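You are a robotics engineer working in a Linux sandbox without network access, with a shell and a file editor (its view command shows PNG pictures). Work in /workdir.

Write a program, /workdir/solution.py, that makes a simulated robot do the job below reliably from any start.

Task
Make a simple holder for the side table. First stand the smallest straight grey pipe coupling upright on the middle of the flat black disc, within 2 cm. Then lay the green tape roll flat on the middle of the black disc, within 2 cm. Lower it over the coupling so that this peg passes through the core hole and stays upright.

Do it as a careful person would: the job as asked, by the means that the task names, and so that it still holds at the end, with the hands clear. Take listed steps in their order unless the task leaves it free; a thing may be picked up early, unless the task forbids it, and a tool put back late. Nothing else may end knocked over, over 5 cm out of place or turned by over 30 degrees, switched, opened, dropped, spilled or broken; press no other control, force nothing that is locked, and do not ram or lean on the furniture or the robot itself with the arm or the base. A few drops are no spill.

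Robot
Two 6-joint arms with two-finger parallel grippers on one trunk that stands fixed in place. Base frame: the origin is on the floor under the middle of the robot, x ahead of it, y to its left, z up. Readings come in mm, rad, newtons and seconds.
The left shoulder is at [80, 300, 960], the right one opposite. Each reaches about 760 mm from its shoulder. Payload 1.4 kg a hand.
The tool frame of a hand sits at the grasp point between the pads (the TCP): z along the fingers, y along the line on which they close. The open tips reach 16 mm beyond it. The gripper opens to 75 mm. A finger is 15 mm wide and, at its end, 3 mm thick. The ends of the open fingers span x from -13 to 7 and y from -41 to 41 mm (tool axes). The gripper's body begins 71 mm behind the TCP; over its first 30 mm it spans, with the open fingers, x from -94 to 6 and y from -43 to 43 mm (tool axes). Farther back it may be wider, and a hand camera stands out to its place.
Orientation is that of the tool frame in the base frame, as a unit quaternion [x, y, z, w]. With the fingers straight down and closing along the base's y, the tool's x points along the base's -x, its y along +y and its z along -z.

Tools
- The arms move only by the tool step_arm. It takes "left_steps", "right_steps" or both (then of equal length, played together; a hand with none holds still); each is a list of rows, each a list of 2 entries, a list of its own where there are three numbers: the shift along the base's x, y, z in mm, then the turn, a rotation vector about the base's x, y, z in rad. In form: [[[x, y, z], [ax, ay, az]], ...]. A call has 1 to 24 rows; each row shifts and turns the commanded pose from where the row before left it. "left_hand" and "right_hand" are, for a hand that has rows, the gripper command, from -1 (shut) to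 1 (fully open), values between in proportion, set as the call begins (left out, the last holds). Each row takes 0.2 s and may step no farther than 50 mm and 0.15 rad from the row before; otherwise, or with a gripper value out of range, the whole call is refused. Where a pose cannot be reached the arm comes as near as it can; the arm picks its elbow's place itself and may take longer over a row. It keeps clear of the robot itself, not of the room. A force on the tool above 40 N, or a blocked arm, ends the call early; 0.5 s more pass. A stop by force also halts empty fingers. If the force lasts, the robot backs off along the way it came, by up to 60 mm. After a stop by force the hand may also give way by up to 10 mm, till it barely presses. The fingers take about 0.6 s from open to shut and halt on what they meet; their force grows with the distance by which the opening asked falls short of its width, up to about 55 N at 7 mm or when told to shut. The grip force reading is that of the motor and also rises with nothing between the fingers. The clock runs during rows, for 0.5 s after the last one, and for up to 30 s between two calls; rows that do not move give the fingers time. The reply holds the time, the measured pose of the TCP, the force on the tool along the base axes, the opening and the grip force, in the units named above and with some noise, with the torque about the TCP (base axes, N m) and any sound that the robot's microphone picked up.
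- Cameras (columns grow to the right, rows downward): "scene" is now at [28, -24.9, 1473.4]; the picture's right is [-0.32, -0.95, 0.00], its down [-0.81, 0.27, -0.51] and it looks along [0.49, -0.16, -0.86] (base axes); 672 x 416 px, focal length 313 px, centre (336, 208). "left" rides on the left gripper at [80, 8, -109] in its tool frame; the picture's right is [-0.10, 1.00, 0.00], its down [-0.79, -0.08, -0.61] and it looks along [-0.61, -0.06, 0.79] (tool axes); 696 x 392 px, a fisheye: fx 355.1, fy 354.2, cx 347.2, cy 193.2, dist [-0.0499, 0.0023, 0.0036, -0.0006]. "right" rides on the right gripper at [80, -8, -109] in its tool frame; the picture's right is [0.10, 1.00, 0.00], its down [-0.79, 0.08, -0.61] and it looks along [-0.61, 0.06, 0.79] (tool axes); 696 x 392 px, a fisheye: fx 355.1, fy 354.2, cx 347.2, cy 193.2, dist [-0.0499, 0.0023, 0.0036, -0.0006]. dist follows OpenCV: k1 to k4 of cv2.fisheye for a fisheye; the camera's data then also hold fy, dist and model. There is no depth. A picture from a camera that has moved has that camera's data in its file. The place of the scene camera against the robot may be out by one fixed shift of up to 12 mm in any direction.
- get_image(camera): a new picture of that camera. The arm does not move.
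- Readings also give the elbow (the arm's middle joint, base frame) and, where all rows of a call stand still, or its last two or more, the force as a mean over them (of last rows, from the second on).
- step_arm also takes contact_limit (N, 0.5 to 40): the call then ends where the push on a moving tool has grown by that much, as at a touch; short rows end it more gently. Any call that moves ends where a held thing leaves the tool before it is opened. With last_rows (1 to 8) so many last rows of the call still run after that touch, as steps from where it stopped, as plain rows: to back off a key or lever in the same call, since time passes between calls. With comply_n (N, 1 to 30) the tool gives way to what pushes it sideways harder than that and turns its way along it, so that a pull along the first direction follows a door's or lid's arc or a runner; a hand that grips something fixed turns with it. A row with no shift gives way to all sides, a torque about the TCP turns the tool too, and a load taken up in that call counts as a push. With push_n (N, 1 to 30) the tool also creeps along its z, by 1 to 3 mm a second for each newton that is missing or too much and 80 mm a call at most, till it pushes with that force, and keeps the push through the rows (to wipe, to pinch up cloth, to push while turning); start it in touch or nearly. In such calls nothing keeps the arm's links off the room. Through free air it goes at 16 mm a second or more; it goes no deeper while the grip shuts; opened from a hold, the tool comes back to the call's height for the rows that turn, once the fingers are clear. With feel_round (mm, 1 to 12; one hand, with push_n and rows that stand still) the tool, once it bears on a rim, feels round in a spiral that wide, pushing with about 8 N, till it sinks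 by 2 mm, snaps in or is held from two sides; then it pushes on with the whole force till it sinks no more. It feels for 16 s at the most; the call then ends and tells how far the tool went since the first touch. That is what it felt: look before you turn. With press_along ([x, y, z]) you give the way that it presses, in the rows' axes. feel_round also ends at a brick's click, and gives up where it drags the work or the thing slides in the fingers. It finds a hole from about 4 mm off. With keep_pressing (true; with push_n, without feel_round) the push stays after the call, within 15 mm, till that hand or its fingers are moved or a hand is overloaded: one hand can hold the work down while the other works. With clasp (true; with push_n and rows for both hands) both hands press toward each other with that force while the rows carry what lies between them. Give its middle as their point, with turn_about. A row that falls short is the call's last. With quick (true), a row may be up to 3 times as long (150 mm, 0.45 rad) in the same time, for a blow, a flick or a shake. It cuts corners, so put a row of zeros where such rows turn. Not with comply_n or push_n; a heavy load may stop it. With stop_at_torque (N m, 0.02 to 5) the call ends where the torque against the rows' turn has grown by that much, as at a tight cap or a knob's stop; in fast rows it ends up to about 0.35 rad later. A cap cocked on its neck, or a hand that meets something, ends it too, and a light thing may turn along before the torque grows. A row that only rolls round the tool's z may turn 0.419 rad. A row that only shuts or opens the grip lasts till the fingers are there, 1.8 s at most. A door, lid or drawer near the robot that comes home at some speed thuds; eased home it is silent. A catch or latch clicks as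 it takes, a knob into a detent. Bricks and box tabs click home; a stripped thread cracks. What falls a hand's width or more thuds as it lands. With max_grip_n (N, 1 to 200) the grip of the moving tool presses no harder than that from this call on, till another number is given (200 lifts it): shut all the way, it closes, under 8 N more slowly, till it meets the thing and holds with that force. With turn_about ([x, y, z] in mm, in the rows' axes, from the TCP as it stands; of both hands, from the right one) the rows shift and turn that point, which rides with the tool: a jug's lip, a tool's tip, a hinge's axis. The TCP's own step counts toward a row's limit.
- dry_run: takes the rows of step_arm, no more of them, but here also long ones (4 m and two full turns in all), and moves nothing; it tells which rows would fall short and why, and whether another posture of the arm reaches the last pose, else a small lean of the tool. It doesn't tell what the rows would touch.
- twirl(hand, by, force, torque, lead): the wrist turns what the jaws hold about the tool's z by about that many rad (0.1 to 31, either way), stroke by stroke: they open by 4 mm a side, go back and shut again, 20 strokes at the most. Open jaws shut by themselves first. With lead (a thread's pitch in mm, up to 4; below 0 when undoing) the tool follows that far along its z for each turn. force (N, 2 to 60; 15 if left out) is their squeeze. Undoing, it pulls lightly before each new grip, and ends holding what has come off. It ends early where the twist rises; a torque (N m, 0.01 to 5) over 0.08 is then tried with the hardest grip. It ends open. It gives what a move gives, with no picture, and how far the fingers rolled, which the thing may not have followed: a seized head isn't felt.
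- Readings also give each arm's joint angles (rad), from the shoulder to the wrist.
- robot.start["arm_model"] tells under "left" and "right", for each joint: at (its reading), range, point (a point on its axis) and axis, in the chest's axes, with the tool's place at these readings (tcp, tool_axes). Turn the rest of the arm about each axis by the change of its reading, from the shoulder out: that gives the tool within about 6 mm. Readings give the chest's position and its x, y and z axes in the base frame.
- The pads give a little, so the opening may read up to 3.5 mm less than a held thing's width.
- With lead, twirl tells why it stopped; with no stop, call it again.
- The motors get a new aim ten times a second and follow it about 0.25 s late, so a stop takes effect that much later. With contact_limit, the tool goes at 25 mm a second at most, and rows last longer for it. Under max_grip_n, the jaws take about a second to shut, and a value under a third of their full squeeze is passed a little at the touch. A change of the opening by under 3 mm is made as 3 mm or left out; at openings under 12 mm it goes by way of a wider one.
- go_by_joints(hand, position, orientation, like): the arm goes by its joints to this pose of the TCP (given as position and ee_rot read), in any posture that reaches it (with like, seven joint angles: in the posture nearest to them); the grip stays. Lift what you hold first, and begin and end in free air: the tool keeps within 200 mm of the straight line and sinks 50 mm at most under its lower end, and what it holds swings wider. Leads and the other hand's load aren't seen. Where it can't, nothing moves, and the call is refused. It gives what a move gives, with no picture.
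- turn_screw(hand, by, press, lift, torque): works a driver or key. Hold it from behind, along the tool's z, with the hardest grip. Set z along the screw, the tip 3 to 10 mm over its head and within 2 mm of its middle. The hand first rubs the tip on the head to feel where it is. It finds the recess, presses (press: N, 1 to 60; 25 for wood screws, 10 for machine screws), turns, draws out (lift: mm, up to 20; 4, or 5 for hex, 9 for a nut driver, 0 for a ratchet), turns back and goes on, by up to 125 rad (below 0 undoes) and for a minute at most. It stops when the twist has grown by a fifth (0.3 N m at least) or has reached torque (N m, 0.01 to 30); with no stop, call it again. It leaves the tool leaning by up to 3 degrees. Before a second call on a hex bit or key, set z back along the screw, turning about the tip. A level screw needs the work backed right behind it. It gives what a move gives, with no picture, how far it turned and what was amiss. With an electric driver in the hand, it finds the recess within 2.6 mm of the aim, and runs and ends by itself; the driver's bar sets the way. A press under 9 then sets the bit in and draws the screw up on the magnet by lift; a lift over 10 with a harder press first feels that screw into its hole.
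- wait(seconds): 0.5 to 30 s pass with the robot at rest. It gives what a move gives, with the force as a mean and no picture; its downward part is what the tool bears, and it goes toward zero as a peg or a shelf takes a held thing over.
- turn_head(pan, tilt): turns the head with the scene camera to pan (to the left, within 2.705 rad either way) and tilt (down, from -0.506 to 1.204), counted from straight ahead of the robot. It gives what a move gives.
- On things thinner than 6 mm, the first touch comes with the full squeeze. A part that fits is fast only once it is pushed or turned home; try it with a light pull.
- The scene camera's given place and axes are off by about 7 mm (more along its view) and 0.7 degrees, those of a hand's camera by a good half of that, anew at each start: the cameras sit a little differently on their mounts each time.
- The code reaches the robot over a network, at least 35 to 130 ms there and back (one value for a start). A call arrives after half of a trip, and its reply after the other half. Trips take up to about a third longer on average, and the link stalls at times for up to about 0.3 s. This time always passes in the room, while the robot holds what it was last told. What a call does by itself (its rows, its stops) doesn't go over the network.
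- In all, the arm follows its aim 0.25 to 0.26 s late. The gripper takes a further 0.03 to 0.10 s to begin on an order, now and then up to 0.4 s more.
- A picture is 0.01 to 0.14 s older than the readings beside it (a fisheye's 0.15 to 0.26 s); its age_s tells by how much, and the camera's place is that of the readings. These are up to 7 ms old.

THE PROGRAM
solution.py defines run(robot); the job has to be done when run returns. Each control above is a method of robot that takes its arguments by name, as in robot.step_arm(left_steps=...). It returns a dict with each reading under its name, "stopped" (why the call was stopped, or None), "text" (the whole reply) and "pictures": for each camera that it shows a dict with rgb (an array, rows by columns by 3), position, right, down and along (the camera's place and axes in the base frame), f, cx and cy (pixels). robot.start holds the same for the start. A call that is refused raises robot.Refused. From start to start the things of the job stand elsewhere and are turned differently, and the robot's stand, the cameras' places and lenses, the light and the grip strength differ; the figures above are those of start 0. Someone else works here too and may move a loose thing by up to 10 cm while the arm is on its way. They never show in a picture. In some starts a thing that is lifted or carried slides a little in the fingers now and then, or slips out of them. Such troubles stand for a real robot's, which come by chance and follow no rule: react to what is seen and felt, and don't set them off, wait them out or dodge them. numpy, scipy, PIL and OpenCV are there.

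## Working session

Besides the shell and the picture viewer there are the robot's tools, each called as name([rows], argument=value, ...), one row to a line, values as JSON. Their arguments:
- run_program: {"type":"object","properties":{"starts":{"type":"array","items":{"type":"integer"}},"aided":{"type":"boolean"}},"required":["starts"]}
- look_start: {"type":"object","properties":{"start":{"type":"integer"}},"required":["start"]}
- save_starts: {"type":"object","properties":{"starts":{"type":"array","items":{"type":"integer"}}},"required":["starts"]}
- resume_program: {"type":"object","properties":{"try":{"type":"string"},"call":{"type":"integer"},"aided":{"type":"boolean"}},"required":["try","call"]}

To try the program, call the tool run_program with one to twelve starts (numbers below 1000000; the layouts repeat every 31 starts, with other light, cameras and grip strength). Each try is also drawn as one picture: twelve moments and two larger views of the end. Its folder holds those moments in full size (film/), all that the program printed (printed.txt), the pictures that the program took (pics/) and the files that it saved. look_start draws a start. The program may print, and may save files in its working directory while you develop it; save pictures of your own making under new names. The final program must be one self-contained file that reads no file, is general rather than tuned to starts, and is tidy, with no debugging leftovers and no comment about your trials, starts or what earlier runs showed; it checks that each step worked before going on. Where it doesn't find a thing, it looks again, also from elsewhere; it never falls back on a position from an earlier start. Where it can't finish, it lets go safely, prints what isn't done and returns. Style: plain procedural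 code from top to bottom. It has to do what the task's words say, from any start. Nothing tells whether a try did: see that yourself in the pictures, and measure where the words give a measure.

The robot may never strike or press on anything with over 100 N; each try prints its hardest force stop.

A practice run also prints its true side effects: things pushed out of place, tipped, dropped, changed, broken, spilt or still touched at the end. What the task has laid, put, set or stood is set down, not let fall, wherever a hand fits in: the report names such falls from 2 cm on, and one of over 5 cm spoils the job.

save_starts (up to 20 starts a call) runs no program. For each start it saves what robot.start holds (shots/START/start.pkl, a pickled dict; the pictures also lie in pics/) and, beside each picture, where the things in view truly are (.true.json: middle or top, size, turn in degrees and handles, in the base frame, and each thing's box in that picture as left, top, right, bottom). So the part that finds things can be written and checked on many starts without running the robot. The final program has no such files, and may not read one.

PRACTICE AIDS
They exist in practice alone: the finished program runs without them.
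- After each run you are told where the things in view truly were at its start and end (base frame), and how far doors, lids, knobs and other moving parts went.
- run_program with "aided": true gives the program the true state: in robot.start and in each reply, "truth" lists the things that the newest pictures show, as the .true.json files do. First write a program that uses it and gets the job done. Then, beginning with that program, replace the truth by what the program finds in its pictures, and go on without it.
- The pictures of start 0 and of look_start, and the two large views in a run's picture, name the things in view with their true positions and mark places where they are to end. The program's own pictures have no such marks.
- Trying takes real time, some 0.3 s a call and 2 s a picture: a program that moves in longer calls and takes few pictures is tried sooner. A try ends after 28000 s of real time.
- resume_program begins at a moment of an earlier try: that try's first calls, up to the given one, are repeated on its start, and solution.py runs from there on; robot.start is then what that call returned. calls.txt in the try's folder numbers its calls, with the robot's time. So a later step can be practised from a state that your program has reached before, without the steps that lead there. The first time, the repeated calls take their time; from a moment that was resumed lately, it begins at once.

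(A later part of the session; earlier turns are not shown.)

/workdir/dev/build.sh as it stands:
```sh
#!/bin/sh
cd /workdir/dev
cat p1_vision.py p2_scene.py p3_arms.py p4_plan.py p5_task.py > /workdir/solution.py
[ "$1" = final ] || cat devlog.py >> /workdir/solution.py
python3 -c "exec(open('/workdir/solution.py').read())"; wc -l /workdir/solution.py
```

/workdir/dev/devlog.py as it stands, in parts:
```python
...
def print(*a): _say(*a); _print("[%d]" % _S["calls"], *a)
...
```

run_program(starts=[212,213,214,215,216,217,218,219,220,221,222,223])

```text
start 212: the program ran to its end; ended at 203 s after 162 calls; force stops 0; side effects: none; picture: runs/032_start212/film.png
truly, at the start (base frame, mm): pipe coupling middle [535.0, 159.0, 880.0], turned 98.0 degrees; reactor disc middle [652.0, 68.0, 863.0], turned 80.0 degrees; insulating tape middle [715.0, -69.0, 869.0], turned -175.0 degrees; thread tape middle [730.0, -175.0, 868.0], turned -180.0 degrees; parts tray middle [720.0, 570.0, 915.0], turned -177.0 degrees; pipe elbow middle [786.0, 495.0, 883.0], turned -167.0 degrees; pipe coupling middle [691.0, 629.0, 892.0], turned -176.0 degrees
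truly, at the end (base frame, mm): pipe coupling middle [647.0, 65.0, 886.0], turned 92.0 degrees; reactor disc middle [652.0, 68.0, 863.0], turned 80.0 degrees; insulating tape middle [648.0, 64.0, 876.0], turned -163.0 degrees
[19] PLAN left stand peg cost 0.4 tilt 48 [534. 148.] -> [647.  50.]
[77] PLAN right thread roll cost 5.8 tilt 56 [716. -74.] -> [646.  51.]
[162] Done: the coupling stands on the middle of the disc, with the roll around it.
[162] cpu 22 pics 31

start 213: the program ran to its end; ended at 202 s after 153 calls; force stops 0; side effects: none; picture: runs/032_start213/film.png
truly, at the start (base frame, mm): pipe coupling middle [594.0, 135.0, 880.0], turned 85.0 degrees; reactor disc middle [574.0, -96.0, 863.0], turned -42.0 degrees; insulating tape middle [698.0, -254.0, 869.0], turned 28.0 degrees; thread tape middle [730.0, -367.0, 868.0], turned -180.0 degrees; parts tray middle [720.0, 570.0, 915.0], turned -177.0 degrees; pipe elbow middle [786.0, 495.0, 883.0], turned -167.0 degrees; pipe coupling middle [691.0, 629.0, 892.0], turned -176.0 degrees
truly, at the end (base frame, mm): pipe coupling middle [574.0, -97.0, 886.0], turned 67.0 degrees; reactor disc middle [574.0, -96.0, 863.0], turned -42.0 degrees; insulating tape middle [575.0, -98.0, 876.0], turned 45.0 degrees
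[20] PLAN left stand peg cost 0.3 tilt 46 [592. 125.] -> [574. -90.]
[77] PLAN right thread roll cost 0.6 tilt 48 [ 700. -250.] -> [574. -93.]
[153] Done: the coupling stands on the middle of the disc, with the roll around it.
[153] cpu 18 pics 27

start 214: the program ran to its end; ended at 370 s after 265 calls; force stops 0; side effects: none; picture: runs/032_start214/film.png
truly, at the start (base frame, mm): pipe coupling middle [571.0, 259.0, 880.0], turned -179.0 degrees; reactor disc middle [654.0, 86.0, 863.0], turned -19.0 degrees; insulating tape middle [618.0, -233.0, 869.0], turned -100.0 degrees; thread tape middle [780.0, -199.0, 868.0], turned -180.0 degrees
truly, at the end (base frame, mm): pipe coupling middle [653.0, 86.0, 886.0], turned 167.0 degrees; reactor disc middle [654.0, 86.0, 863.0], turned -19.0 degrees; insulating tape middle [653.0, 87.0, 876.0], turned -69.0 degrees
[19] PLAN left stand peg cost 0.3 tilt 46 [572. 261.] -> [654.  81.]
[28] Setback: the peg isn't seen where it was.
[40] PLAN left stand peg cost 0.4 tilt 46 [658. 219.] -> [655.  83.]
[95] PLAN right shift roll cost 0.5 tilt 38 [ 619. -235.] -> [ 568. -100.]
[158] PLAN left thread roll cost 0.5 tilt 48 [ 574. -101.] -> [653.  82.]
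[176] Setback: the left hand was stopped: stopped in row 2 (left hand): the held thing left the tool; the commanded pose is now the measured one.
[195] PLAN left thread roll cost 0.5 tilt 48 [566. -93.] -> [653.  82.]
[265] Done: the coupling stands on the middle of the disc, with the roll around it.
[265] cpu 32 pics 48

start 215: the program ran to its end; ended at 272 s after 208 calls; force stops 0; side effects: none; picture: runs/032_start215/film.png
truly, at the start (base frame, mm): pipe coupling middle [644.0, 126.0, 880.0], turned -16.0 degrees; reactor disc middle [758.0, -104.0, 863.0], turned 127.0 degrees; insulating tape middle [585.0, -334.0, 869.0], turned 173.0 degrees; thread tape middle [730.0, -352.0, 868.0], turned -180.0 degrees
truly, at the end (base frame, mm): pipe coupling middle [747.0, -109.0, 886.0], turned -46.0 degrees; reactor disc middle [758.0, -104.0, 863.0], turned 127.0 degrees; insulating tape middle [745.0, -110.0, 876.0], turned -167.0 degrees
[20] PLAN left shift peg cost 6.5 tilt 44 [645. 128.] -> [530. -50.]
[82] PLAN right stand peg cost 6.4 tilt 62 [533. -56.] -> [ 748. -109.]
[141] PLAN right thread roll cost 17.0 tilt 60 [ 586. -337.] -> [ 749. -111.]
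[208] Done: the coupling stands on the middle of the disc, with the roll around it.
[208] cpu 30 pics 38

start 216: the program ran to its end; ended at 241 s after 190 calls; force stops 0; side effects: none; picture: runs/032_start216/film.png
truly, at the start (base frame, mm): pipe coupling middle [661.0, 253.0, 880.0], turned 8.0 degrees; reactor disc middle [558.0, -5.0, 863.0], turned -118.0 degrees; insulating tape middle [592.0, -253.0, 869.0], turned -127.0 degrees; thread tape middle [761.0, -250.0, 868.0], turned -180.0 degrees
truly, at the end (base frame, mm): pipe coupling middle [560.0, -4.0, 886.0], turned -35.0 degrees; reactor disc middle [558.0, -5.0, 863.0], turned -118.0 degrees; insulating tape middle [560.0, -5.0, 876.0], turned -101.0 degrees
[20] PLAN left stand peg cost 0.0 tilt 40 [661. 256.] -> [560. -10.]
[102] PLAN right thread roll cost 0.0 tilt 38 [ 594. -264.] -> [561. -10.]
[190] Done: the coupling stands on the middle of the disc, with the roll around it.
[190] cpu 20 pics 31

start 217: the program ran to its end; ended at 204 s after 153 calls; force stops 0; side effects: none; picture: runs/032_start217/film.png
truly, at the start (base frame, mm): pipe coupling middle [640.0, 51.0, 880.0], turned 164.0 degrees; reactor disc middle [542.0, -119.0, 863.0], turned -95.0 degrees; insulating tape middle [530.0, -340.0, 869.0], turned -176.0 degrees; thread tape middle [730.0, -396.0, 868.0], turned -180.0 degrees
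truly, at the end (base frame, mm): pipe coupling middle [543.0, -120.0, 886.0], turned 143.0 degrees; reactor disc middle [542.0, -119.0, 863.0], turned -95.0 degrees; insulating tape middle [543.0, -120.0, 876.0], turned -151.0 degrees
[20] PLAN left stand peg cost 0.4 tilt 46 [643.  60.] -> [ 539. -106.]
[75] PLAN right thread roll cost 0.0 tilt 38 [ 533. -329.] -> [ 538. -104.]
[153] Done: the coupling stands on the middle of the disc, with the roll around it.
[153] cpu 20 pics 28

start 218: the program ran to its end; ended at 273 s after 221 calls; force stops 0; side effects: none; picture: runs/032_start218/film.png
truly, at the start (base frame, mm): pipe coupling middle [583.0, 218.0, 880.0], turned -79.0 degrees; reactor disc middle [687.0, -82.0, 863.0], turned 97.0 degrees; insulating tape middle [630.0, -377.0, 869.0], turned -43.0 degrees; thread tape middle [730.0, -336.0, 868.0], turned -180.0 degrees
truly, at the end (base frame, mm): pipe coupling middle [689.0, -84.0, 886.0], turned -113.0 degrees; reactor disc middle [687.0, -82.0, 863.0], turned 97.0 degrees; insulating tape middle [689.0, -83.0, 876.0], turned -17.0 degrees
[20] PLAN left shift peg cost 2.0 tilt 38 [583. 220.] -> [536.   0.]
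[80] PLAN right stand peg cost 2.0 tilt 58 [547.  -9.] -> [690. -88.]
[144] PLAN right thread roll cost 4.9 tilt 56 [ 631. -379.] -> [690. -90.]
[221] Done: the coupling stands on the middle of the disc, with the roll around it.
[221] cpu 26 pics 38

start 219: the program ran to its end; ended at 198 s after 149 calls; force stops 0; side effects: none; picture: runs/032_start219/film.png
truly, at the start (base frame, mm): pipe coupling middle [635.0, 209.0, 880.0], turned -144.0 degrees; reactor disc middle [646.0, 67.0, 863.0], turned -100.0 degrees; insulating tape middle [538.0, -100.0, 869.0], turned -35.0 degrees; thread tape middle [730.0, -167.0, 868.0], turned -180.0 degrees
truly, at the end (base frame, mm): pipe coupling middle [648.0, 66.0, 886.0], turned -157.0 degrees; reactor disc middle [646.0, 67.0, 863.0], turned -100.0 degrees; insulating tape middle [649.0, 67.0, 876.0], turned -16.0 degrees
[19] PLAN left stand peg cost 0.3 tilt 46 [635. 205.] -> [646.  55.]
[77] PLAN left thread roll cost 0.4 tilt 48 [ 541. -111.] -> [646.  56.]
[149] Done: the coupling stands on the middle of the disc, with the roll around it.
[149] cpu 21 pics 27

start 220: the program ran to its end; ended at 198 s after 148 calls; force stops 0; side effects: none; picture: runs/032_start220/film.png
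truly, at the start (base frame, mm): pipe coupling middle [559.0, 143.0, 880.0], turned -121.0 degrees; reactor disc middle [715.0, -154.0, 863.0], turned 1.0 degrees; insulating tape middle [724.0, -284.0, 869.0], turned 28.0 degrees; thread tape middle [730.0, -422.0, 868.0], turned -180.0 degrees; parts tray middle [720.0, 570.0, 915.0], turned -177.0 degrees; pipe elbow middle [786.0, 495.0, 883.0], turned -167.0 degrees; pipe coupling middle [691.0, 629.0, 892.0], turned -176.0 degrees
truly, at the end (base frame, mm): pipe coupling middle [713.0, -154.0, 886.0], turned -150.0 degrees; reactor disc middle [715.0, -154.0, 863.0], turned 1.0 degrees; insulating tape middle [713.0, -153.0, 876.0], turned 59.0 degrees
[20] PLAN right stand peg cost 1.2 tilt 54 [560. 151.] -> [ 713. -148.]
[77] PLAN right thread roll cost 3.4 tilt 54 [ 726. -285.] -> [ 713. -149.]
[148] Done: the coupling stands on the middle of the disc, with the roll around it.
[148] cpu 19 pics 27

start 221: the program ran to its end; ended at 207 s after 156 calls; force stops 0; side effects: none; picture: runs/032_start221/film.png
truly, at the start (base frame, mm): pipe coupling middle [573.0, 306.0, 880.0], turned 147.0 degrees; reactor disc middle [674.0, 149.0, 863.0], turned 2.0 degrees; insulating tape middle [519.0, -66.0, 869.0], turned 144.0 degrees; thread tape middle [730.0, -179.0, 868.0], turned -180.0 degrees; parts tray middle [720.0, 570.0, 915.0], turned -177.0 degrees; pipe elbow middle [786.0, 495.0, 883.0], turned -167.0 degrees; pipe coupling middle [691.0, 629.0, 892.0], turned -176.0 degrees
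truly, at the end (base frame, mm): pipe coupling middle [673.0, 146.0, 886.0], turned 132.0 degrees; reactor disc middle [674.0, 149.0, 863.0], turned 2.0 degrees; insulating tape middle [676.0, 146.0, 876.0], turned 169.0 degrees
[19] PLAN left stand peg cost 0.6 tilt 50 [573. 301.] -> [674. 142.]
[81] PLAN left thread roll cost 0.9 tilt 52 [519. -69.] -> [674. 141.]
[156] Done: the coupling stands on the middle of the disc, with the roll around it.
[156] cpu 18 pics 27

start 222: the program ran to its end; ended at 190 s after 157 calls; force stops 0; side effects: none; picture: runs/032_start222/film.png
truly, at the start (base frame, mm): pipe coupling middle [544.0, 370.0, 880.0], turned -82.0 degrees; reactor disc middle [703.0, 285.0, 863.0], turned -145.0 degrees; insulating tape middle [653.0, 79.0, 869.0], turned 79.0 degrees; thread tape middle [730.0, -35.0, 868.0], turned -180.0 degrees
truly, at the end (base frame, mm): pipe coupling middle [705.0, 284.0, 886.0], turned -92.0 degrees; reactor disc middle [703.0, 285.0, 863.0], turned -145.0 degrees; insulating tape middle [704.0, 284.0, 876.0], turned 98.0 degrees
[19] PLAN left stand peg cost 0.9 tilt 52 [544. 375.] -> [705. 290.]
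[80] PLAN left thread roll cost 1.2 tilt 54 [656.  84.] -> [706. 289.]
[157] Done: the coupling stands on the middle of the disc, with the roll around it.
[157] cpu 19 pics 27

start 223: the program ran to its end; ended at 184 s after 142 calls; force stops 0; side effects: none; picture: runs/032_start223/film.png
truly, at the start (base frame, mm): pipe coupling middle [623.0, 276.0, 880.0], turned -45.0 degrees; reactor disc middle [581.0, 79.0, 863.0], turned 1.0 degrees; insulating tape middle [710.0, -96.0, 869.0], turned -63.0 degrees; thread tape middle [730.0, -187.0, 868.0], turned -180.0 degrees; parts tray middle [720.0, 570.0, 915.0], turned -177.0 degrees; pipe elbow middle [786.0, 495.0, 883.0], turned -167.0 degrees; pipe coupling middle [691.0, 629.0, 892.0], turned -176.0 degrees
truly, at the end (base frame, mm): pipe coupling middle [583.0, 78.0, 886.0], turned -68.0 degrees; reactor disc middle [581.0, 79.0, 863.0], turned 1.0 degrees; insulating tape middle [582.0, 77.0, 876.0], turned -40.0 degrees
[19] PLAN left stand peg cost 0.0 tilt 38 [624. 274.] -> [582.  78.]
[74] PLAN right thread roll cost 4.4 tilt 54 [710. -90.] -> [582.  77.]
[142] Done: the coupling stands on the middle of the disc, with the roll around it.
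[142] cpu 18 pics 27
```

View /workdir/runs/032_start214/film.png

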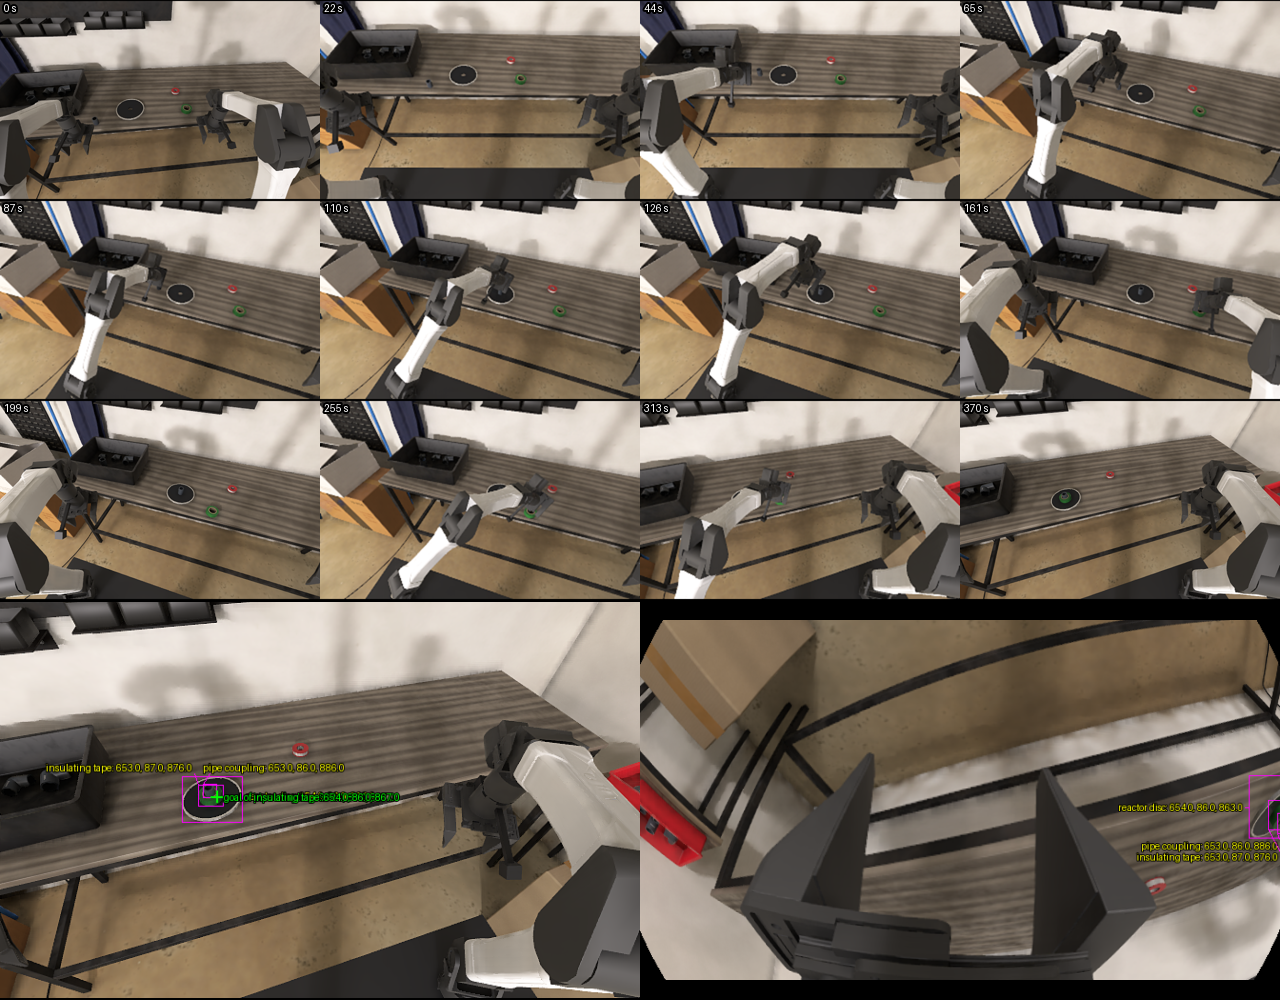

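```bash
cd /workdir/runs; grep -v "^  pic.*disc" 032_start216/dev.txt | sed -n 20,140p | cut -c1-150
```

```text
  pic 4 peg foot [660.7 256.  861.7] moved [ 1.8  8.5 -1.2] lean [0.4 0.2] share 0.91 80
PLAN left stand peg cost 0.0 tilt 40 [661. 256.] -> [560. -10.]
pick_up call 20
    21 t43 l cmd [42.5  4.4 -1.7] [ -0.8 -14.6   0.7] at [580.8, 258.8, 989.8] F [-1. -0. -1.] g 75.0 
    22 t46 l cmd [0. 0. 0.]  at [580.1, 258.8, 989.7] F [-0.  0. -2.] g 52.0 
    23 t47 l cmd [ -2.7   3.3 -43. ] [-0.1 -1.4  0.5] at [577.7, 259.5, 946.2] F [ 6. -1. -0.] g 52.0 
  pic 5 peg foot [662.6 256.7 863.6] moved [1.9 0.6 0.7] lean [-0.2  0.2] share 0.88 77
    26 t50 l cmd [ 56.6  -0.8 -20.8]  at [635.0, 261.3, 936.9] F [-5.  0. -1.] g 52.0 
    27 t51 l cmd [ -1.1  -2.6 -11.6]  at [635.0, 260.5, 929.9] F [-0.  1.  1.] g 52.0 
  pic 6 peg foot [661.9 252.9 863.1] moved [-0.6 -3.8 -0.5] lean [-0.2 -0. ] share 0.90 79
    30 t54 l cmd [ 23.5  -7.3 -20.8] [ 0.   1.5 -0.1] at [656.6, 255.8, 902.8] F [-8.  1. -1.] g 52.0 
    31 t55 l cmd [ 1.9 -2.6  6.1]  at [659.4, 251.5, 911.3] F [-9.  1. -1.] g 52.0 
    32 t56 l cmd [-0.7  1.2 -1.7]  at [659.4, 251.8, 910.9] F [-4.  0.  1.] g 52.0 
  pic 7 peg foot [661.2 250.1 863.4] moved [-0.7 -2.8  0.3] lean [ 0.  -0.3] share 0.88 77
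    35 t58 l cmd [ -1.6  -1.4 -13.7]  at [657.0, 251.5, 895.6] F [1. 0. 1.] g 52.0 
    36 t59 l cmd [ 0.9 -1.1  1.7]  at [656.9, 250.4, 895.5] F [-2.  1. -0.] g 52.0 
    37 t60 l cmd [0.7 0.  1.2]  at [656.9, 249.9, 895.5] F [-7.  1. -0.] g 52.0 
    38 t61 l cmd [0.7 0.4 1.2]  at [657.4, 250.0, 896.7] F [-7.  0. -0.] g 52.0 
  pic 8 peg foot [661.3 250.1 863.3] moved [ 0.1 -0.1 -0.1] lean [ 0.  -0.1] share 0.81 58
    41 t65 l cmd [0. 0. 0.]  at [657.6, 250.4, 897.1] F [-7.  1.  1.] g 29.6 
carry call 41
    42 t67 l cmd [-6.9  0.6 31.5]  at [648.1, 250.8, 906.0] F [ 1.  1. -3.] g 29.6 
    43 t68 l cmd [ 2.7  0.2 22.6] [-0.1 -2.3  0. ] at [653.7, 250.1, 936.6] F [-6.  1. -3.] g 29.6 
    44 t69 l cmd [-2.4  0.6 -5.6]  at [650.5, 250.2, 930.7] F [9. 1. 1.] g 29.6 
  pic 9 peg foot [654.3 251.5 896.8] moved [-0.1  1.5 -0.1] lean [2.  2.1] share 0.78 56
  load in tool [18.9  1.6 28.4] [-67.2  -3.1 -74. ] slack 33 tilt 40.0
    47 t72 l cmd [-64.4 -79.8  -2.1] [ -2.2  -1.9 -13.7] at [588.0, 171.9, 931.8] F [ 6. -0.  1.] g 29.6 
    48 t74 l cmd [-64.9 -82.5  -3.2] [  0.    0.1 -14.4] at [523.9, 89.3, 928.5] F [ 5. -1.  0.] g 29.6 
  pic 10 peg foot [527.   87.4 896.9] moved [-2.1  1.   1.7] lean [-3.9 -1.9] share 0.79 57
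  load in tool [19.4  1.2 25.6] [-62.9   0.2 -77.7] slack 117 tilt 42.7
    51 t78 l cmd [ 31.7 -96.1  -4.8] [ 3.1  1.9 -0.1] at [554.2, -6.3, 936.7] F [-6.  4. -1.] g 28.3 
    52 t79 l cmd [  1.9  -0.8 -12.6] [0.8 1.4 0.9] at [556.1, -7.6, 922.6] F [-11.   7.  -2.] g 28.3 
  pic 11 peg foot [554.1  -5.5 889.9] moved [-3.8  1.3 -0.8] lean [3.7 5.1] share 0.67 48
  load in tool [22.9  0.3 23.8] [-71.    0.1 -70.4] slack 41 tilt 39.0
line_up call 54
    55 t82 l cmd [ 1.1 -3.2  0. ]  at [557.3, -10.4, 922.5] F [-7.  4. -2.] g 28.3 
    56 t83 l cmd [ 0.3 -1.1  0. ]  at [557.5, -12.3, 923.9] F [-6.  5. -2.] g 28.3 
lower call 56
    57 t84 l cmd [ 0.1  0.2 -3. ]  at [557.5, -12.4, 922.6] F [-2.  2.  0.] g 28.3 
    58 t85 l cmd [ 0.1  0.2 -3. ]  at [558.5, -12.5, 921.4] F [-1.  0.  1.] g 28.3 
    59 t86 l cmd [-0.5  0.3 -3. ]  at [557.2, -11.6, 915.8] F [ 1. -0.  1.] g 28.3 
    60 t87 l cmd [ 0.4 -0.3 -3. ]  at [558.0, -12.4, 915.1] F [1. 0. 2.] g 28.3 
    61 t88 l cmd [-0.2  0.2 -3. ]  at [557.9, -12.2, 911.4] F [1. 0. 2.] g 28.3 
    62 t88 l cmd [-0.1  0.1 -3. ]  at [557.4, -11.8, 908.4] F [ 1. -0.  2.] g 28.3 
    63 t89 l cmd [ 0.2 -0.2 -3. ]  at [558.4, -12.1, 906.3] F [0. 1. 2.] g 28.3 
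    64 t90 l cmd [ 0.  0. -3.]  at [558.5, -12.2, 904.1] F [ 0. -0.  2.] g 28.3 
  pic 12 peg foot [561.5 -14.2 869. ] moved [ 4.9 -3.9 -2.2] lean [-0.4 -0.8] share 0.56 49
  load in tool [19.5 -0.4 29.4] [-62.3   0.6 -78.3] slack 45 tilt 39.4
    67 t94 l cmd [-9.   6.4 23.1]  at [549.1, -5.0, 906.4] F [-2.  1. -2.] g 28.3 
    68 t95 l cmd [ 1.4 -1.4 20.9]  at [550.9, -7.7, 935.1] F [ 3. -1. -1.] g 28.3 
    69 t96 l cmd [-0.5  1.  -5.5]  at [550.1, -6.6, 930.1] F [ 5. -3.  1.] g 28.3 
  pic 13 peg foot [548.   -4.2 897. ] moved [-4.1  3.7  2. ] lean [4.7 5.4] share 0.71 51
  load in tool [22.5  0.6 24.5] [-70.4  -1.1 -71. ] slack 38 tilt 37.7
line_up call 71
    72 t99 l cmd [ 5.8 -3.3  0. ]  at [556.1, -10.6, 942.3] F [-9.  5. -2.] g 28.3 
    73 t100 l cmd [1. 0. 0.]  at [556.2, -10.3, 939.9] F [-5.  4. -0.] g 28.3 
    74 t101 l cmd [ 1.  -0.3  0. ]  at [557.0, -10.2, 938.3] F [-6.  4. -2.] g 28.3 
lower call 74
    75 t102 l cmd [ 0.4 -0.3 -3. ]  at [557.2, -10.5, 937.8] F [ 3. -2.  1.] g 28.3 
    76 t103 l cmd [ 0.3 -0.1 -3. ]  at [557.8, -10.6, 935.8] F [2. 0. 2.] g 28.3 
    77 t104 l cmd [-0.  -0.1 -3. ]  at [557.5, -10.5, 932.2] F [-0. -1.  1.] g 28.3 
    78 t105 l cmd [ 0.2 -0.2 -3. ]  at [557.1, -10.0, 928.1] F [1. 1. 2.] g 28.3 
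    79 t106 l cmd [ 0.5 -0.5 -3. ]  at [557.6, -11.0, 926.0] F [ 2. -1.  2.] g 28.3 
    80 t106 l cmd [ 0.1  0.2 -3. ]  at [557.9, -11.1, 924.1] F [ 0. -1.  1.] g 28.3 
    81 t107 l cmd [-0.1  0.2 -3. ]  at [557.3, -10.9, 919.3] F [ 2. -1.  2.] g 28.3 
    82 t108 l cmd [ 0.4  0.  -3. ]  at [558.0, -11.2, 917.3] F [ 1. -0.  3.] g 28.3 
    83 t109 l cmd [-0.1  0.2 -3. ]  at [558.7, -10.8, 915.5] F [ 1. -0.  2.] g 28.3 
    84 t110 l cmd [-0.5  0.  -3. ]  at [558.5, -11.5, 911.5] F [ 5. -4.  2.] g 28.3 
    85 t111 l cmd [-0.4  0.4 -3. ]  at [557.4, -10.0, 905.5] F [ 3. -3.  2.] g 28.3 
  pic 14 peg foot [558.2 -10.4 870.7] moved [ 2.6 -2.2 -1.3] lean [1.9 1.9] share 0.62 45
  load in tool [20.7  0.  27.6] [-65.7  -0.6 -75.4] slack 43 tilt 38.5
let_go call 87
    88 t115 l cmd [0. 0. 0.]  at [557.3, -10.1, 905.0] F [ 0. -1.  2.] g 52.2 
    89 t116 l cmd [ 0.  0. 12.]  at [555.3, -9.0, 906.4] F [-4.  3. -1.] g 52.2 
    90 t117 l cmd [-30.   18.1  40. ]  at [530.6, 5.1, 948.5] F [ 5. -2.  1.] g 52.2 
    91 t119 l cmd [-8.5  5.3 50.7]  at [519.8, 13.4, 993.9] F [-1. -0. -2.] g 52.2 
    92 t123 l cmd [-259.8  386.6    5.3] [ 0.9 28.8 57.2] at [259.9, 398.6, 1005.2] F [-0. -1.  1.] g 52.2 
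scene {'disc': array([565.6, -20.6, 849. ]), 'edge': 486.0, 'roll': array([ 603.3, -272.5,  849. ]), 'peg': array([567.7, -21.3, 849. ]), 'clutter': 1
    95 t129 r cmd [197.3 321.4   1.9] [  0.8 -15.7  54.7] at [458.5, -77.1, 1000.2] F [-3. -2. -1.] g 75.0 
    96 t131 r cmd [0. 0. 0.]  at [458.5, -77.1, 1000.2] F [-4. -3. -2.] g 75.0 
  pic 16 roll foot [559.7  -8.7 869.3] moved [0. 0. 0.] lean [0. 0.] share 0.00 0
  pic 16 peg foot [560.7 -10.3 869.6] moved [ 1.  -1.6  0.3] lean [0.1 0.1] share 0.63 55
  pic 16 peg foot [560.6 -10.2 869.6] moved [ 0.9 -1.5  0.4] lean [0.4 0.4] share 0.62 54
inspected right lean [ 3.2  1.1 -1.5] top 863.3 mount [  73.8   -5.3 -110.3] 70.0
    99 t137 r cmd [  19.2 -192.4   -1.9] [ -0.5   0.2 -24.3] at [480.0, -267.1, 992.2] F [4. 1. 0.] g 75.0 
    100 t139 r cmd [0. 0. 0.]  at [480.0, -267.1, 992.2] F [4. 1. 1.] g 75.0 
  pic 17 roll foot [ 593.6 -263.9  861.5] moved [-3.8 -3.4 -1.8] lean [-0.9 -0.2] share 0.95 80
PLAN right thread roll cost 0.0 tilt 38 [ 594. -264.] -> [561. -10.]
pick_up call 102
    103 t142 r cmd [33.8 -2.2  6.1] [  1.3 -14.1  -0.8] at [511.4, -267.7, 999.5] F [4. 0. 2.] g 75.0 
    104 t144 r cmd [0. 0. 0.]  at [511.4, -267.8, 999.5] F [5. 1. 2.] g 75.0 
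    105 t146 r cmd [ -0.8  -1.8 -66.8]  at [509.9, -271.0, 941.4] F [-0.  2.  1.] g 75.0 
  pic 18 roll foot [ 593.4 -259.6  862.5] moved [-0.2  4.4 -0.8] lean [0.1 0.2] share 1.00 84
    108 t148 r cmd [ 55.3   9.6 -31.4]  at [559.6, -264.8, 903.6] F [-5. -1.  0.] g 75.0 
    109 t150 r cmd [5.7 3.3 6.3]  at [570.1, -260.6, 912.9] F [-5. -1. -1.] g 75.0 
    110 t150 r cmd [-3.5 -0.7 -2.1]  at [568.9, -260.3, 910.7] F [ 2. -0.  1.] g 75.0 
  pic 19 roll foot [ 592.1 -252.2  863.4] moved [-1.3  7.4  0.9] lean [0.1 0.4] share 1.00 84
    113 t153 r cmd [ 20.    7.7 -15.8]  at [584.5, -254.1, 894.0] F [-5. -0. -0.] g 75.0 
    114 t154 r cmd [4.4 1.6 0.8]  at [590.6, -251.6, 896.2] F [-5. -2. -0.] g 75.0 
  pic 20 roll foot [ 591.1 -250.6  863.7] moved [-1.   1.6  0.3] lean [0.1 0.4] share 0.99 83
    117 t157 r cmd [ -2.8   0.6 -13.1]  at [590.4, -250.7, 888.0] F [-0.  0.  2.] g 75.0 
    118 t158 r cmd [-2.7 -0.2 -4.9]  at [587.1, -250.8, 881.1] F [-0. -0.  2.] g 75.0 
    119 t159 r cmd [ 0.5 -0.1  1.4]  at [587.1, -250.8, 881.1] F [-2. -1.  0.] g 75.0 
    120 t160 r cmd [ 0.5 -0.1  1.4]  at [587.1, -251.1, 881.2] F [-3. -1.  0.] g 75.0 
    121 t161 r cmd [0.5 0.1 1.3]  at [587.4, -250.9, 881.6] F [-5. -0. -1.] g 75.0 
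  pic 21 roll foot [ 591.6 -251.2  863.9] moved [ 0.5 -0.5  0.2] lean [0.3 0.2] share 0.96 81
    124 t165 r cmd [0. 0. 0.]  at [588.5, -250.8, 883.2] F [-4.  0. -0.] g 59.3 
carry call 124
    125 t166 r cmd [ 0.   0.  31.3]  at [584.7, -251.3, 895.9] F [ 1. -1. -3.] g 59.3 
    126 t167 r cmd [ 3.7  0.6 18.6] [-0.1 -2.3 -0. ] at [588.5, -251.3, 917.2] F [ 0. -0. -2.] g 59.3 
  pic 22 roll foot [ 591.6 -251.1  897.9] moved [-0.1  0.  -0.2] lean [ 0.1 -0. ] share 0.93 78
  load in tool [ 9.9  0.  17. ] [-63.3  -0.1 -77.4] slack 93 tilt 39.3
    129 t170 r cmd [-36.2  64.3  -2.6] [-0.1  0.  13.2] at [554.4, -189.7, 917.4] F [5. 1. 1.] g 59.3 
    130 t172 r cmd [-38.2  67.   -2.7] [-0.2  0.1 13.5] at [515.9, -121.8, 916.7] F [ 6.  2. -0.] g 59.3 
  pic 23 roll foot [ 518.5 -120.3  897.2] moved [-0.1 -0.1  0. ] lean [0.1 0. ] share 0.89 75
  load in tool [10.  -0.  16.9] [-63.4   0.3 -77.3] slack 127 tilt 39.4
    133 t175 r cmd [23.3 58.  32.9]  at [536.7, -62.7, 957.2] F [-5. -3. -2.] g 59.0 
    134 t176 r cmd [ 2.4 -1.4 -7.7] [ 0.7  1.2 -0.7] at [538.6, -62.2, 949.2] F [-5. -1. -1.] g 59.0 
  pic 24 roll foot [541.6 -60.7 926.2] moved [ 0.3  0.1 -3.6] lean [ 0.4 -1.6] share 0.93 78
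  load in tool [12.1 -0.1 19.9] [-61.1   0.5 -79.2] slack 77 tilt 39.2
    137 t180 r cmd [19.8 55.2  6.2] [-0.6  2.1  0. ] at [564.6, -7.6, 956.4] F [-8. -4. -3.] g 59.0 
```

run_program(starts=[224,225,226,227,228,229,230,231,232,233,234,235])

```text
start 224: the program ran to its end; ended at 315 s after 250 calls; force stops 0; side effects: none; picture: runs/033_start224/film.png
truly, at the start (base frame, mm): pipe coupling middle [535.0, 165.0, 880.0], turned -12.0 degrees; reactor disc middle [687.0, 106.0, 863.0], turned -24.0 degrees; insulating tape middle [595.0, -234.0, 869.0], turned -49.0 degrees; thread tape middle [730.0, -203.0, 868.0], turned -180.0 degrees
truly, at the end (base frame, mm): pipe coupling middle [689.0, 109.0, 886.0], turned -12.0 degrees; reactor disc middle [687.0, 106.0, 863.0], turned -24.0 degrees; insulating tape middle [689.0, 108.0, 876.0], turned -15.0 degrees
[19] PLAN left stand peg cost 1.2 tilt 54 [534. 165.] -> [688. 102.]
[28] Setback: the peg isn't seen where it was.
[40] PLAN left stand peg cost 1.8 tilt 54 [578. 104.] -> [688. 103.]
[108] PLAN right shift roll cost 1.6 tilt 38 [ 596. -230.] -> [ 530. -150.]
[174] PLAN left thread roll cost 1.6 tilt 56 [ 534. -146.] -> [689. 105.]
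[250] Done: the coupling stands on the middle of the disc, with the roll around it.
[250] cpu 32 pics 43

start 225: the program ran to its end; ended at 253 s after 194 calls; force stops 0; side effects: none; picture: runs/033_start225/film.png
truly, at the start (base frame, mm): pipe coupling middle [697.0, 205.0, 880.0], turned -166.0 degrees; reactor disc middle [631.0, 67.0, 863.0], turned 136.0 degrees; insulating tape middle [585.0, -229.0, 869.0], turned -128.0 degrees; thread tape middle [706.0, -250.0, 868.0], turned -180.0 degrees
truly, at the end (base frame, mm): pipe coupling middle [632.0, 64.0, 886.0], turned -180.0 degrees; reactor disc middle [631.0, 67.0, 863.0], turned 136.0 degrees; insulating tape middle [632.0, 65.0, 876.0], turned -110.0 degrees
[19] PLAN left stand peg cost 0.7 tilt 50 [698. 200.] -> [631.  61.]
[80] PLAN right thread roll cost 1.8 tilt 56 [ 586. -234.] -> [632.  59.]
[98] Setback: the right hand was stopped: stopped in row 2 (right hand): the held thing left the tool; the commanded pose is now the measured one.
[116] PLAN right thread roll cost 1.8 tilt 56 [ 587. -233.] -> [632.  59.]
[194] Done: the coupling stands on the middle of the disc, with the roll around it.
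[194] cpu 22 pics 34

start 226: the program ran to its end; ended at 249 s after 190 calls; force stops 0; side effects: none; picture: runs/033_start226/film.png
truly, at the start (base frame, mm): pipe coupling middle [603.0, 124.0, 880.0], turned 43.0 degrees; reactor disc middle [718.0, -30.0, 863.0], turned 168.0 degrees; insulating tape middle [552.0, -197.0, 869.0], turned 22.0 degrees; thread tape middle [730.0, -375.0, 868.0], turned -180.0 degrees
truly, at the end (base frame, mm): pipe coupling middle [708.0, -34.0, 886.0], turned 26.0 degrees; reactor disc middle [718.0, -30.0, 863.0], turned 168.0 degrees; insulating tape middle [709.0, -34.0, 876.0], turned 47.0 degrees
[20] PLAN right stand peg cost 3.1 tilt 60 [603. 122.] -> [707. -27.]
[79] PLAN right thread roll cost 6.2 tilt 58 [ 554. -196.] -> [710. -28.]
[103] Setback: the right hand was stopped: stopped in row 4 (right hand): the held thing left the tool; the commanded pose is now the measured one.
[120] PLAN right thread roll cost 8.2 tilt 58 [ 587. -148.] -> [709. -28.]
[190] Done: the coupling stands on the middle of the disc, with the roll around it.
[190] cpu 22 pics 35

start 227: the program ran to its end; ended at 275 s after 219 calls; force stops 0; side effects: none; picture: runs/033_start227/film.png
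truly, at the start (base frame, mm): pipe coupling middle [587.0, 255.0, 880.0], turned -156.0 degrees; reactor disc middle [647.0, 79.0, 863.0], turned 119.0 degrees; insulating tape middle [681.0, -161.0, 869.0], turned -17.0 degrees; thread tape middle [708.0, -250.0, 868.0], turned -180.0 degrees
truly, at the end (base frame, mm): pipe coupling middle [648.0, 74.0, 886.0], turned -174.0 degrees; reactor disc middle [647.0, 79.0, 863.0], turned 119.0 degrees; insulating tape middle [648.0, 75.0, 876.0], turned 22.0 degrees
[19] PLAN left stand peg cost 0.3 tilt 46 [587. 253.] -> [646.  74.]
[81] PLAN right shift roll cost 2.0 tilt 48 [ 683. -167.] -> [ 576. -100.]
[145] PLAN left thread roll cost 0.9 tilt 52 [ 585. -100.] -> [648.  70.]
[219] Done: the coupling stands on the middle of the disc, with the roll around it.
[219] cpu 21 pics 36

start 228: the program ran to its end; ended at 231 s after 178 calls; force stops 0; side effects: none; picture: runs/033_start228/film.png
truly, at the start (base frame, mm): pipe coupling middle [523.0, 45.0, 880.0], turned 102.0 degrees; reactor disc middle [747.0, -164.0, 863.0], turned -150.0 degrees; insulating tape middle [520.0, -214.0, 869.0], turned 156.0 degrees; thread tape middle [730.0, -387.0, 868.0], turned -180.0 degrees; parts tray middle [720.0, 570.0, 915.0], turned -177.0 degrees; pipe elbow middle [786.0, 495.0, 883.0], turned -167.0 degrees; pipe coupling middle [691.0, 629.0, 892.0], turned -176.0 degrees
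truly, at the end (base frame, mm): pipe coupling middle [736.0, -165.0, 886.0], turned 79.0 degrees; reactor disc middle [747.0, -164.0, 863.0], turned -150.0 degrees; insulating tape middle [736.0, -165.0, 876.0], turned 156.0 degrees
[20] PLAN right stand peg cost 2.0 tilt 58 [523.  54.] -> [ 738. -161.]
[29] Setback: the peg isn't seen where it was.
[41] PLAN right stand peg cost 2.0 tilt 58 [526.  -6.] -> [ 738. -163.]
[103] PLAN right thread roll cost 3.0 tilt 58 [ 521. -210.] -> [ 738. -163.]
[178] Done: the coupling stands on the middle of the disc, with the roll around it.
[178] cpu 18 pics 34

start 229: the program ran to its end; ended at 240 s after 175 calls; force stops 0; side effects: none; picture: runs/033_start229/film.png
truly, at the start (base frame, mm): pipe coupling middle [670.0, 65.0, 880.0], turned -141.0 degrees; reactor disc middle [572.0, -112.0, 863.0], turned -111.0 degrees; insulating tape middle [559.0, -329.0, 869.0], turned -175.0 degrees; thread tape middle [730.0, -446.0, 868.0], turned -180.0 degrees
truly, at the end (base frame, mm): pipe coupling middle [572.0, -112.0, 886.0], turned -150.0 degrees; reactor disc middle [572.0, -112.0, 863.0], turned -111.0 degrees; insulating tape middle [571.0, -112.0, 876.0], turned -150.0 degrees
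[20] PLAN left stand peg cost 1.2 tilt 54 [670.  61.] -> [ 575. -111.]
[29] Setback: the peg isn't seen where it was.
[42] PLAN left stand peg cost 1.5 tilt 56 [711. 136.] -> [ 575. -111.]
[99] PLAN right thread roll cost 0.0 tilt 38 [ 560. -334.] -> [ 574. -112.]
[175] Done: the coupling stands on the middle of the disc, with the roll around it.
[175] cpu 21 pics 33

start 230: the program ran to its end; ended at 274 s after 223 calls; force stops 0; side effects: none; picture: runs/033_start230/film.png
truly, at the start (base frame, mm): pipe coupling middle [531.0, 155.0, 880.0], turned -125.0 degrees; reactor disc middle [732.0, 94.0, 863.0], turned -108.0 degrees; insulating tape middle [572.0, -263.0, 869.0], turned -118.0 degrees; thread tape middle [730.0, -250.0, 868.0], turned -180.0 degrees; parts tray middle [720.0, 520.0, 915.0], turned -177.0 degrees; pipe elbow middle [786.0, 445.0, 883.0], turned -167.0 degrees
truly, at the end (base frame, mm): pipe coupling middle [725.0, 97.0, 886.0], turned -124.0 degrees; reactor disc middle [732.0, 94.0, 863.0], turned -108.0 degrees; insulating tape middle [725.0, 97.0, 876.0], turned -75.0 degrees
[19] PLAN left stand peg cost 2.3 tilt 60 [531. 157.] -> [724.  99.]
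[81] PLAN right shift roll cost 4.6 tilt 38 [ 571. -270.] -> [ 528. -150.]
[144] PLAN left thread roll cost 4.2 tilt 58 [ 533. -155.] -> [725.  97.]
[223] Done: the coupling stands on the middle of the disc, with the roll around it.
[223] cpu 22 pics 37

start 231: the program ran to its end; ended at 214 s after 162 calls; force stops 0; side effects: none; picture: runs/033_start231/film.png
truly, at the start (base frame, mm): pipe coupling middle [649.0, 377.0, 880.0], turned 166.0 degrees; reactor disc middle [741.0, 180.0, 863.0], turned -167.0 degrees; insulating tape middle [603.0, -3.0, 869.0], turned -150.0 degrees; thread tape middle [730.0, -61.0, 868.0], turned -180.0 degrees
truly, at the end (base frame, mm): pipe coupling middle [735.0, 179.0, 886.0], turned 155.0 degrees; reactor disc middle [741.0, 180.0, 863.0], turned -167.0 degrees; insulating tape middle [737.0, 180.0, 876.0], turned -130.0 degrees
[19] PLAN left stand peg cost 3.7 tilt 60 [651. 377.] -> [736. 183.]
[81] PLAN left thread roll cost 11.3 tilt 56 [602.  -3.] -> [738. 183.]
[162] Done: the coupling stands on the middle of the disc, with the roll around it.
[162] cpu 21 pics 27

start 232: the program ran to its end; ended at 204 s after 154 calls; force stops 0; side effects: none; picture: runs/033_start232/film.png
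truly, at the start (base frame, mm): pipe coupling middle [604.0, 56.0, 880.0], turned -7.0 degrees; reactor disc middle [706.0, -108.0, 863.0], turned -139.0 degrees; insulating tape middle [686.0, -353.0, 869.0], turned -154.0 degrees; thread tape middle [780.0, -384.0, 868.0], turned -180.0 degrees
truly, at the end (base frame, mm): pipe coupling middle [706.0, -107.0, 886.0], turned -24.0 degrees; reactor disc middle [706.0, -108.0, 863.0], turned -139.0 degrees; insulating tape middle [705.0, -107.0, 876.0], turned -133.0 degrees
[20] PLAN right stand peg cost 2.5 tilt 60 [605.  54.] -> [ 706. -111.]
[80] PLAN right thread roll cost 6.5 tilt 56 [ 689. -353.] -> [ 706. -111.]
[154] Done: the coupling stands on the middle of the disc, with the roll around it.
[154] cpu 19 pics 29

start 233: the program ran to its end; ended at 208 s after 151 calls; force stops 0; side effects: none; picture: runs/033_start233/film.png
truly, at the start (base frame, mm): pipe coupling middle [532.0, 168.0, 880.0], turned -66.0 degrees; reactor disc middle [685.0, 73.0, 863.0], turned -95.0 degrees; insulating tape middle [572.0, -81.0, 869.0], turned -134.0 degrees; thread tape middle [683.0, -250.0, 868.0], turned -180.0 degrees
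truly, at the end (base frame, mm): pipe coupling middle [687.0, 75.0, 886.0], turned -71.0 degrees; reactor disc middle [685.0, 73.0, 863.0], turned -95.0 degrees; insulating tape middle [687.0, 75.0, 876.0], turned -117.0 degrees
[19] PLAN left stand peg cost 1.8 tilt 58 [534. 174.] -> [688.  77.]
[77] PLAN left thread roll cost 3.7 tilt 56 [573. -80.] -> [687.  77.]
[151] Done: the coupling stands on the middle of the disc, with the roll around it.
[151] cpu 17 pics 28

start 234: the program ran to its end; ended at 264 s after 197 calls; force stops 0; side effects: none; picture: runs/033_start234/film.png
truly, at the start (base frame, mm): pipe coupling middle [592.0, 325.0, 880.0], turned 16.0 degrees; reactor disc middle [643.0, 150.0, 863.0], turned 83.0 degrees; insulating tape middle [555.0, -111.0, 869.0], turned -127.0 degrees; thread tape middle [730.0, -151.0, 868.0], turned -180.0 degrees
truly, at the end (base frame, mm): pipe coupling middle [646.0, 149.0, 886.0], turned -14.0 degrees; reactor disc middle [643.0, 150.0, 863.0], turned 83.0 degrees; insulating tape middle [646.0, 149.0, 876.0], turned -103.0 degrees
[19] PLAN left stand peg cost 0.0 tilt 40 [594. 323.] -> [642. 141.]
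[44] Setback: the left hand was stopped: stopped in row 4 (left hand): the held thing left the tool; the commanded pose is now the measured one.
[61] PLAN left stand peg cost 1.2 tilt 40 [554. 205.] -> [643. 141.]
[121] PLAN left thread roll cost 0.3 tilt 46 [ 557. -110.] -> [645. 139.]
[197] Done: the coupling stands on the middle of the disc, with the roll around it.
[197] cpu 22 pics 36

start 235: the program ran to its end; ended at 183 s after 137 calls; force stops 0; side effects: none; picture: runs/033_start235/film.png
truly, at the start (base frame, mm): pipe coupling middle [544.0, 145.0, 880.0], turned -34.0 degrees; reactor disc middle [735.0, 75.0, 863.0], turned -3.0 degrees; insulating tape middle [563.0, -114.0, 869.0], turned -12.0 degrees; thread tape middle [772.0, -200.0, 868.0], turned -180.0 degrees
truly, at the end (base frame, mm): pipe coupling middle [725.0, 79.0, 886.0], turned -30.0 degrees; reactor disc middle [735.0, 75.0, 863.0], turned -3.0 degrees; insulating tape middle [724.0, 78.0, 876.0], turned -11.0 degrees
[19] PLAN left stand peg cost 2.9 tilt 62 [543. 135.] -> [721.  66.]
[73] PLAN left thread roll cost 7.6 tilt 58 [ 563. -108.] -> [724.  68.]
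[137] Done: the coupling stands on the middle of the disc, with the roll around it.
[137] cpu 17 pics 27
```

```bash
cd /workdir/dev; cat > t_marg.py <<'E'
import glob,re,sys,numpy as np
for f in sorted(sum((glob.glob('../runs/%s_*/dev.txt'%r) for r in sys.argv[1:]),[])):
    L=open(f).read().split('\n');weak=[];F=0;lowers=0;sc=0
    for l in L:
        m=re.match(r'\s+pic (\d+) (.*) foot .*share ([\d.]+) (\d+)',l)
        if m and 0.36<float(m[3])<0.58: weak.append('%s:%s %s'%(m[1],m[2][0],m[3]))
        m=re.search(r' F \[(.*?)\]',l)
        if m: F=max(F,np.linalg.norm([float(x) for x in m[1].split()]))
        lowers+=l.startswith('lower'); sc+=l.startswith('scene')
    print(f.split('/')[2],'F%.0f'%F,'low',lowers,'scenes',sc,*weak)
E
python3 t_marg.py 032 033
```

```text
032_start212 F18 low 5 scenes 3 25:d 0.57 27:d 0.56
032_start213 F16 low 4 scenes 3
032_start214 F14 low 5 scenes 6
032_start215 F14 low 6 scenes 4 21:d 0.53
032_start216 F14 low 5 scenes 3 12:p 0.56
032_start217 F12 low 4 scenes 3 14:p 0.56
032_start218 F10 low 5 scenes 4
032_start219 F12 low 4 scenes 3
032_start220 F15 low 4 scenes 3 14:p 0.54 14:p 0.54
032_start221 F9 low 4 scenes 3
032_start222 F13 low 4 scenes 3
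032_start223 F12 low 4 scenes 3
033_start224 F14 low 5 scenes 5
033_start225 F17 low 4 scenes 4 30:d 0.55
033_start226 F14 low 4 scenes 4 31:d 0.57
033_start227 F14 low 5 scenes 4
033_start228 F16 low 3 scenes 4 31:d 0.54
033_start229 F13 low 4 scenes 4 19:p 0.56 19:p 0.57
033_start230 F13 low 5 scenes 4 12:d 0.52 33:d 0.53 34:d 0.51
033_start231 F13 low 4 scenes 3 23:d 0.56
033_start232 F13 low 4 scenes 3 24:d 0.50
033_start233 F13 low 4 scenes 3 24:d 0.55
033_start234 F14 low 4 scenes 4
033_start235 F17 low 4 scenes 3 23:d 0.48 24:d 0.51
```

```bash
cd /workdir/dev; ./build.sh final; python3 - <<'E'
import ast,re,collections
s=open('/workdir/solution.py').read();t=ast.parse(s)
loads=collections.Counter(n.id for n in ast.walk(t) if isinstance(n,ast.Name) and isinstance(n.ctx,ast.Load))
for n in t.body:
    names=[n.name] if isinstance(n,(ast.FunctionDef,ast.ClassDef)) else [x.id for x in ast.walk(n) if isinstance(x,ast.Name) and isinstance(x.ctx,ast.Store)] if isinstance(n,ast.Assign) else []
    for k in names:
        if not loads[k]: print('unused',k)
    if isinstance(n,ast.FunctionDef):
        l={x.id for x in ast.walk(n) if isinstance(x,ast.Name) and isinstance(x.ctx,ast.Load)}
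        st={x.id for x in ast.walk(n) if isinstance(x,ast.Name) and isinstance(x.ctx,ast.Store)}|{a.arg for a in n.args.args}
        if st-l-{'_'}: print(n.name,'unused',st-l-{'_'})
        if not ast.get_docstring(n) and n.end_lineno-n.lineno>7: print('no doc',n.name,n.end_lineno-n.lineno)
print('long',[i+1 for i,l in enumerate(s.split('\n')) if len(l)>120])
print([l for l in s.split('\n') if re.search(r'truth|open\(|pickle|trial|debug|\btry\b [0-9]',l)])
E
grep -n "^\s*#" ../solution.py | grep -v -- "-----"
```

```text
1302 /workdir/solution.py
no doc stand_peg 19
no doc thread_roll 22
unused run
no doc run 36
long []
[]
15:# The things.
23:# The hands, in the tool frame. A finger's corners count y from its inner face outward.
27:# Picture layers: each is high on the thing whose outline is sought in it.
32:# How many pixels from an outline its edges are sought, pass by pass.
399:    # The roll is a green patch and the peg a bluish one, each with free table around it.
```

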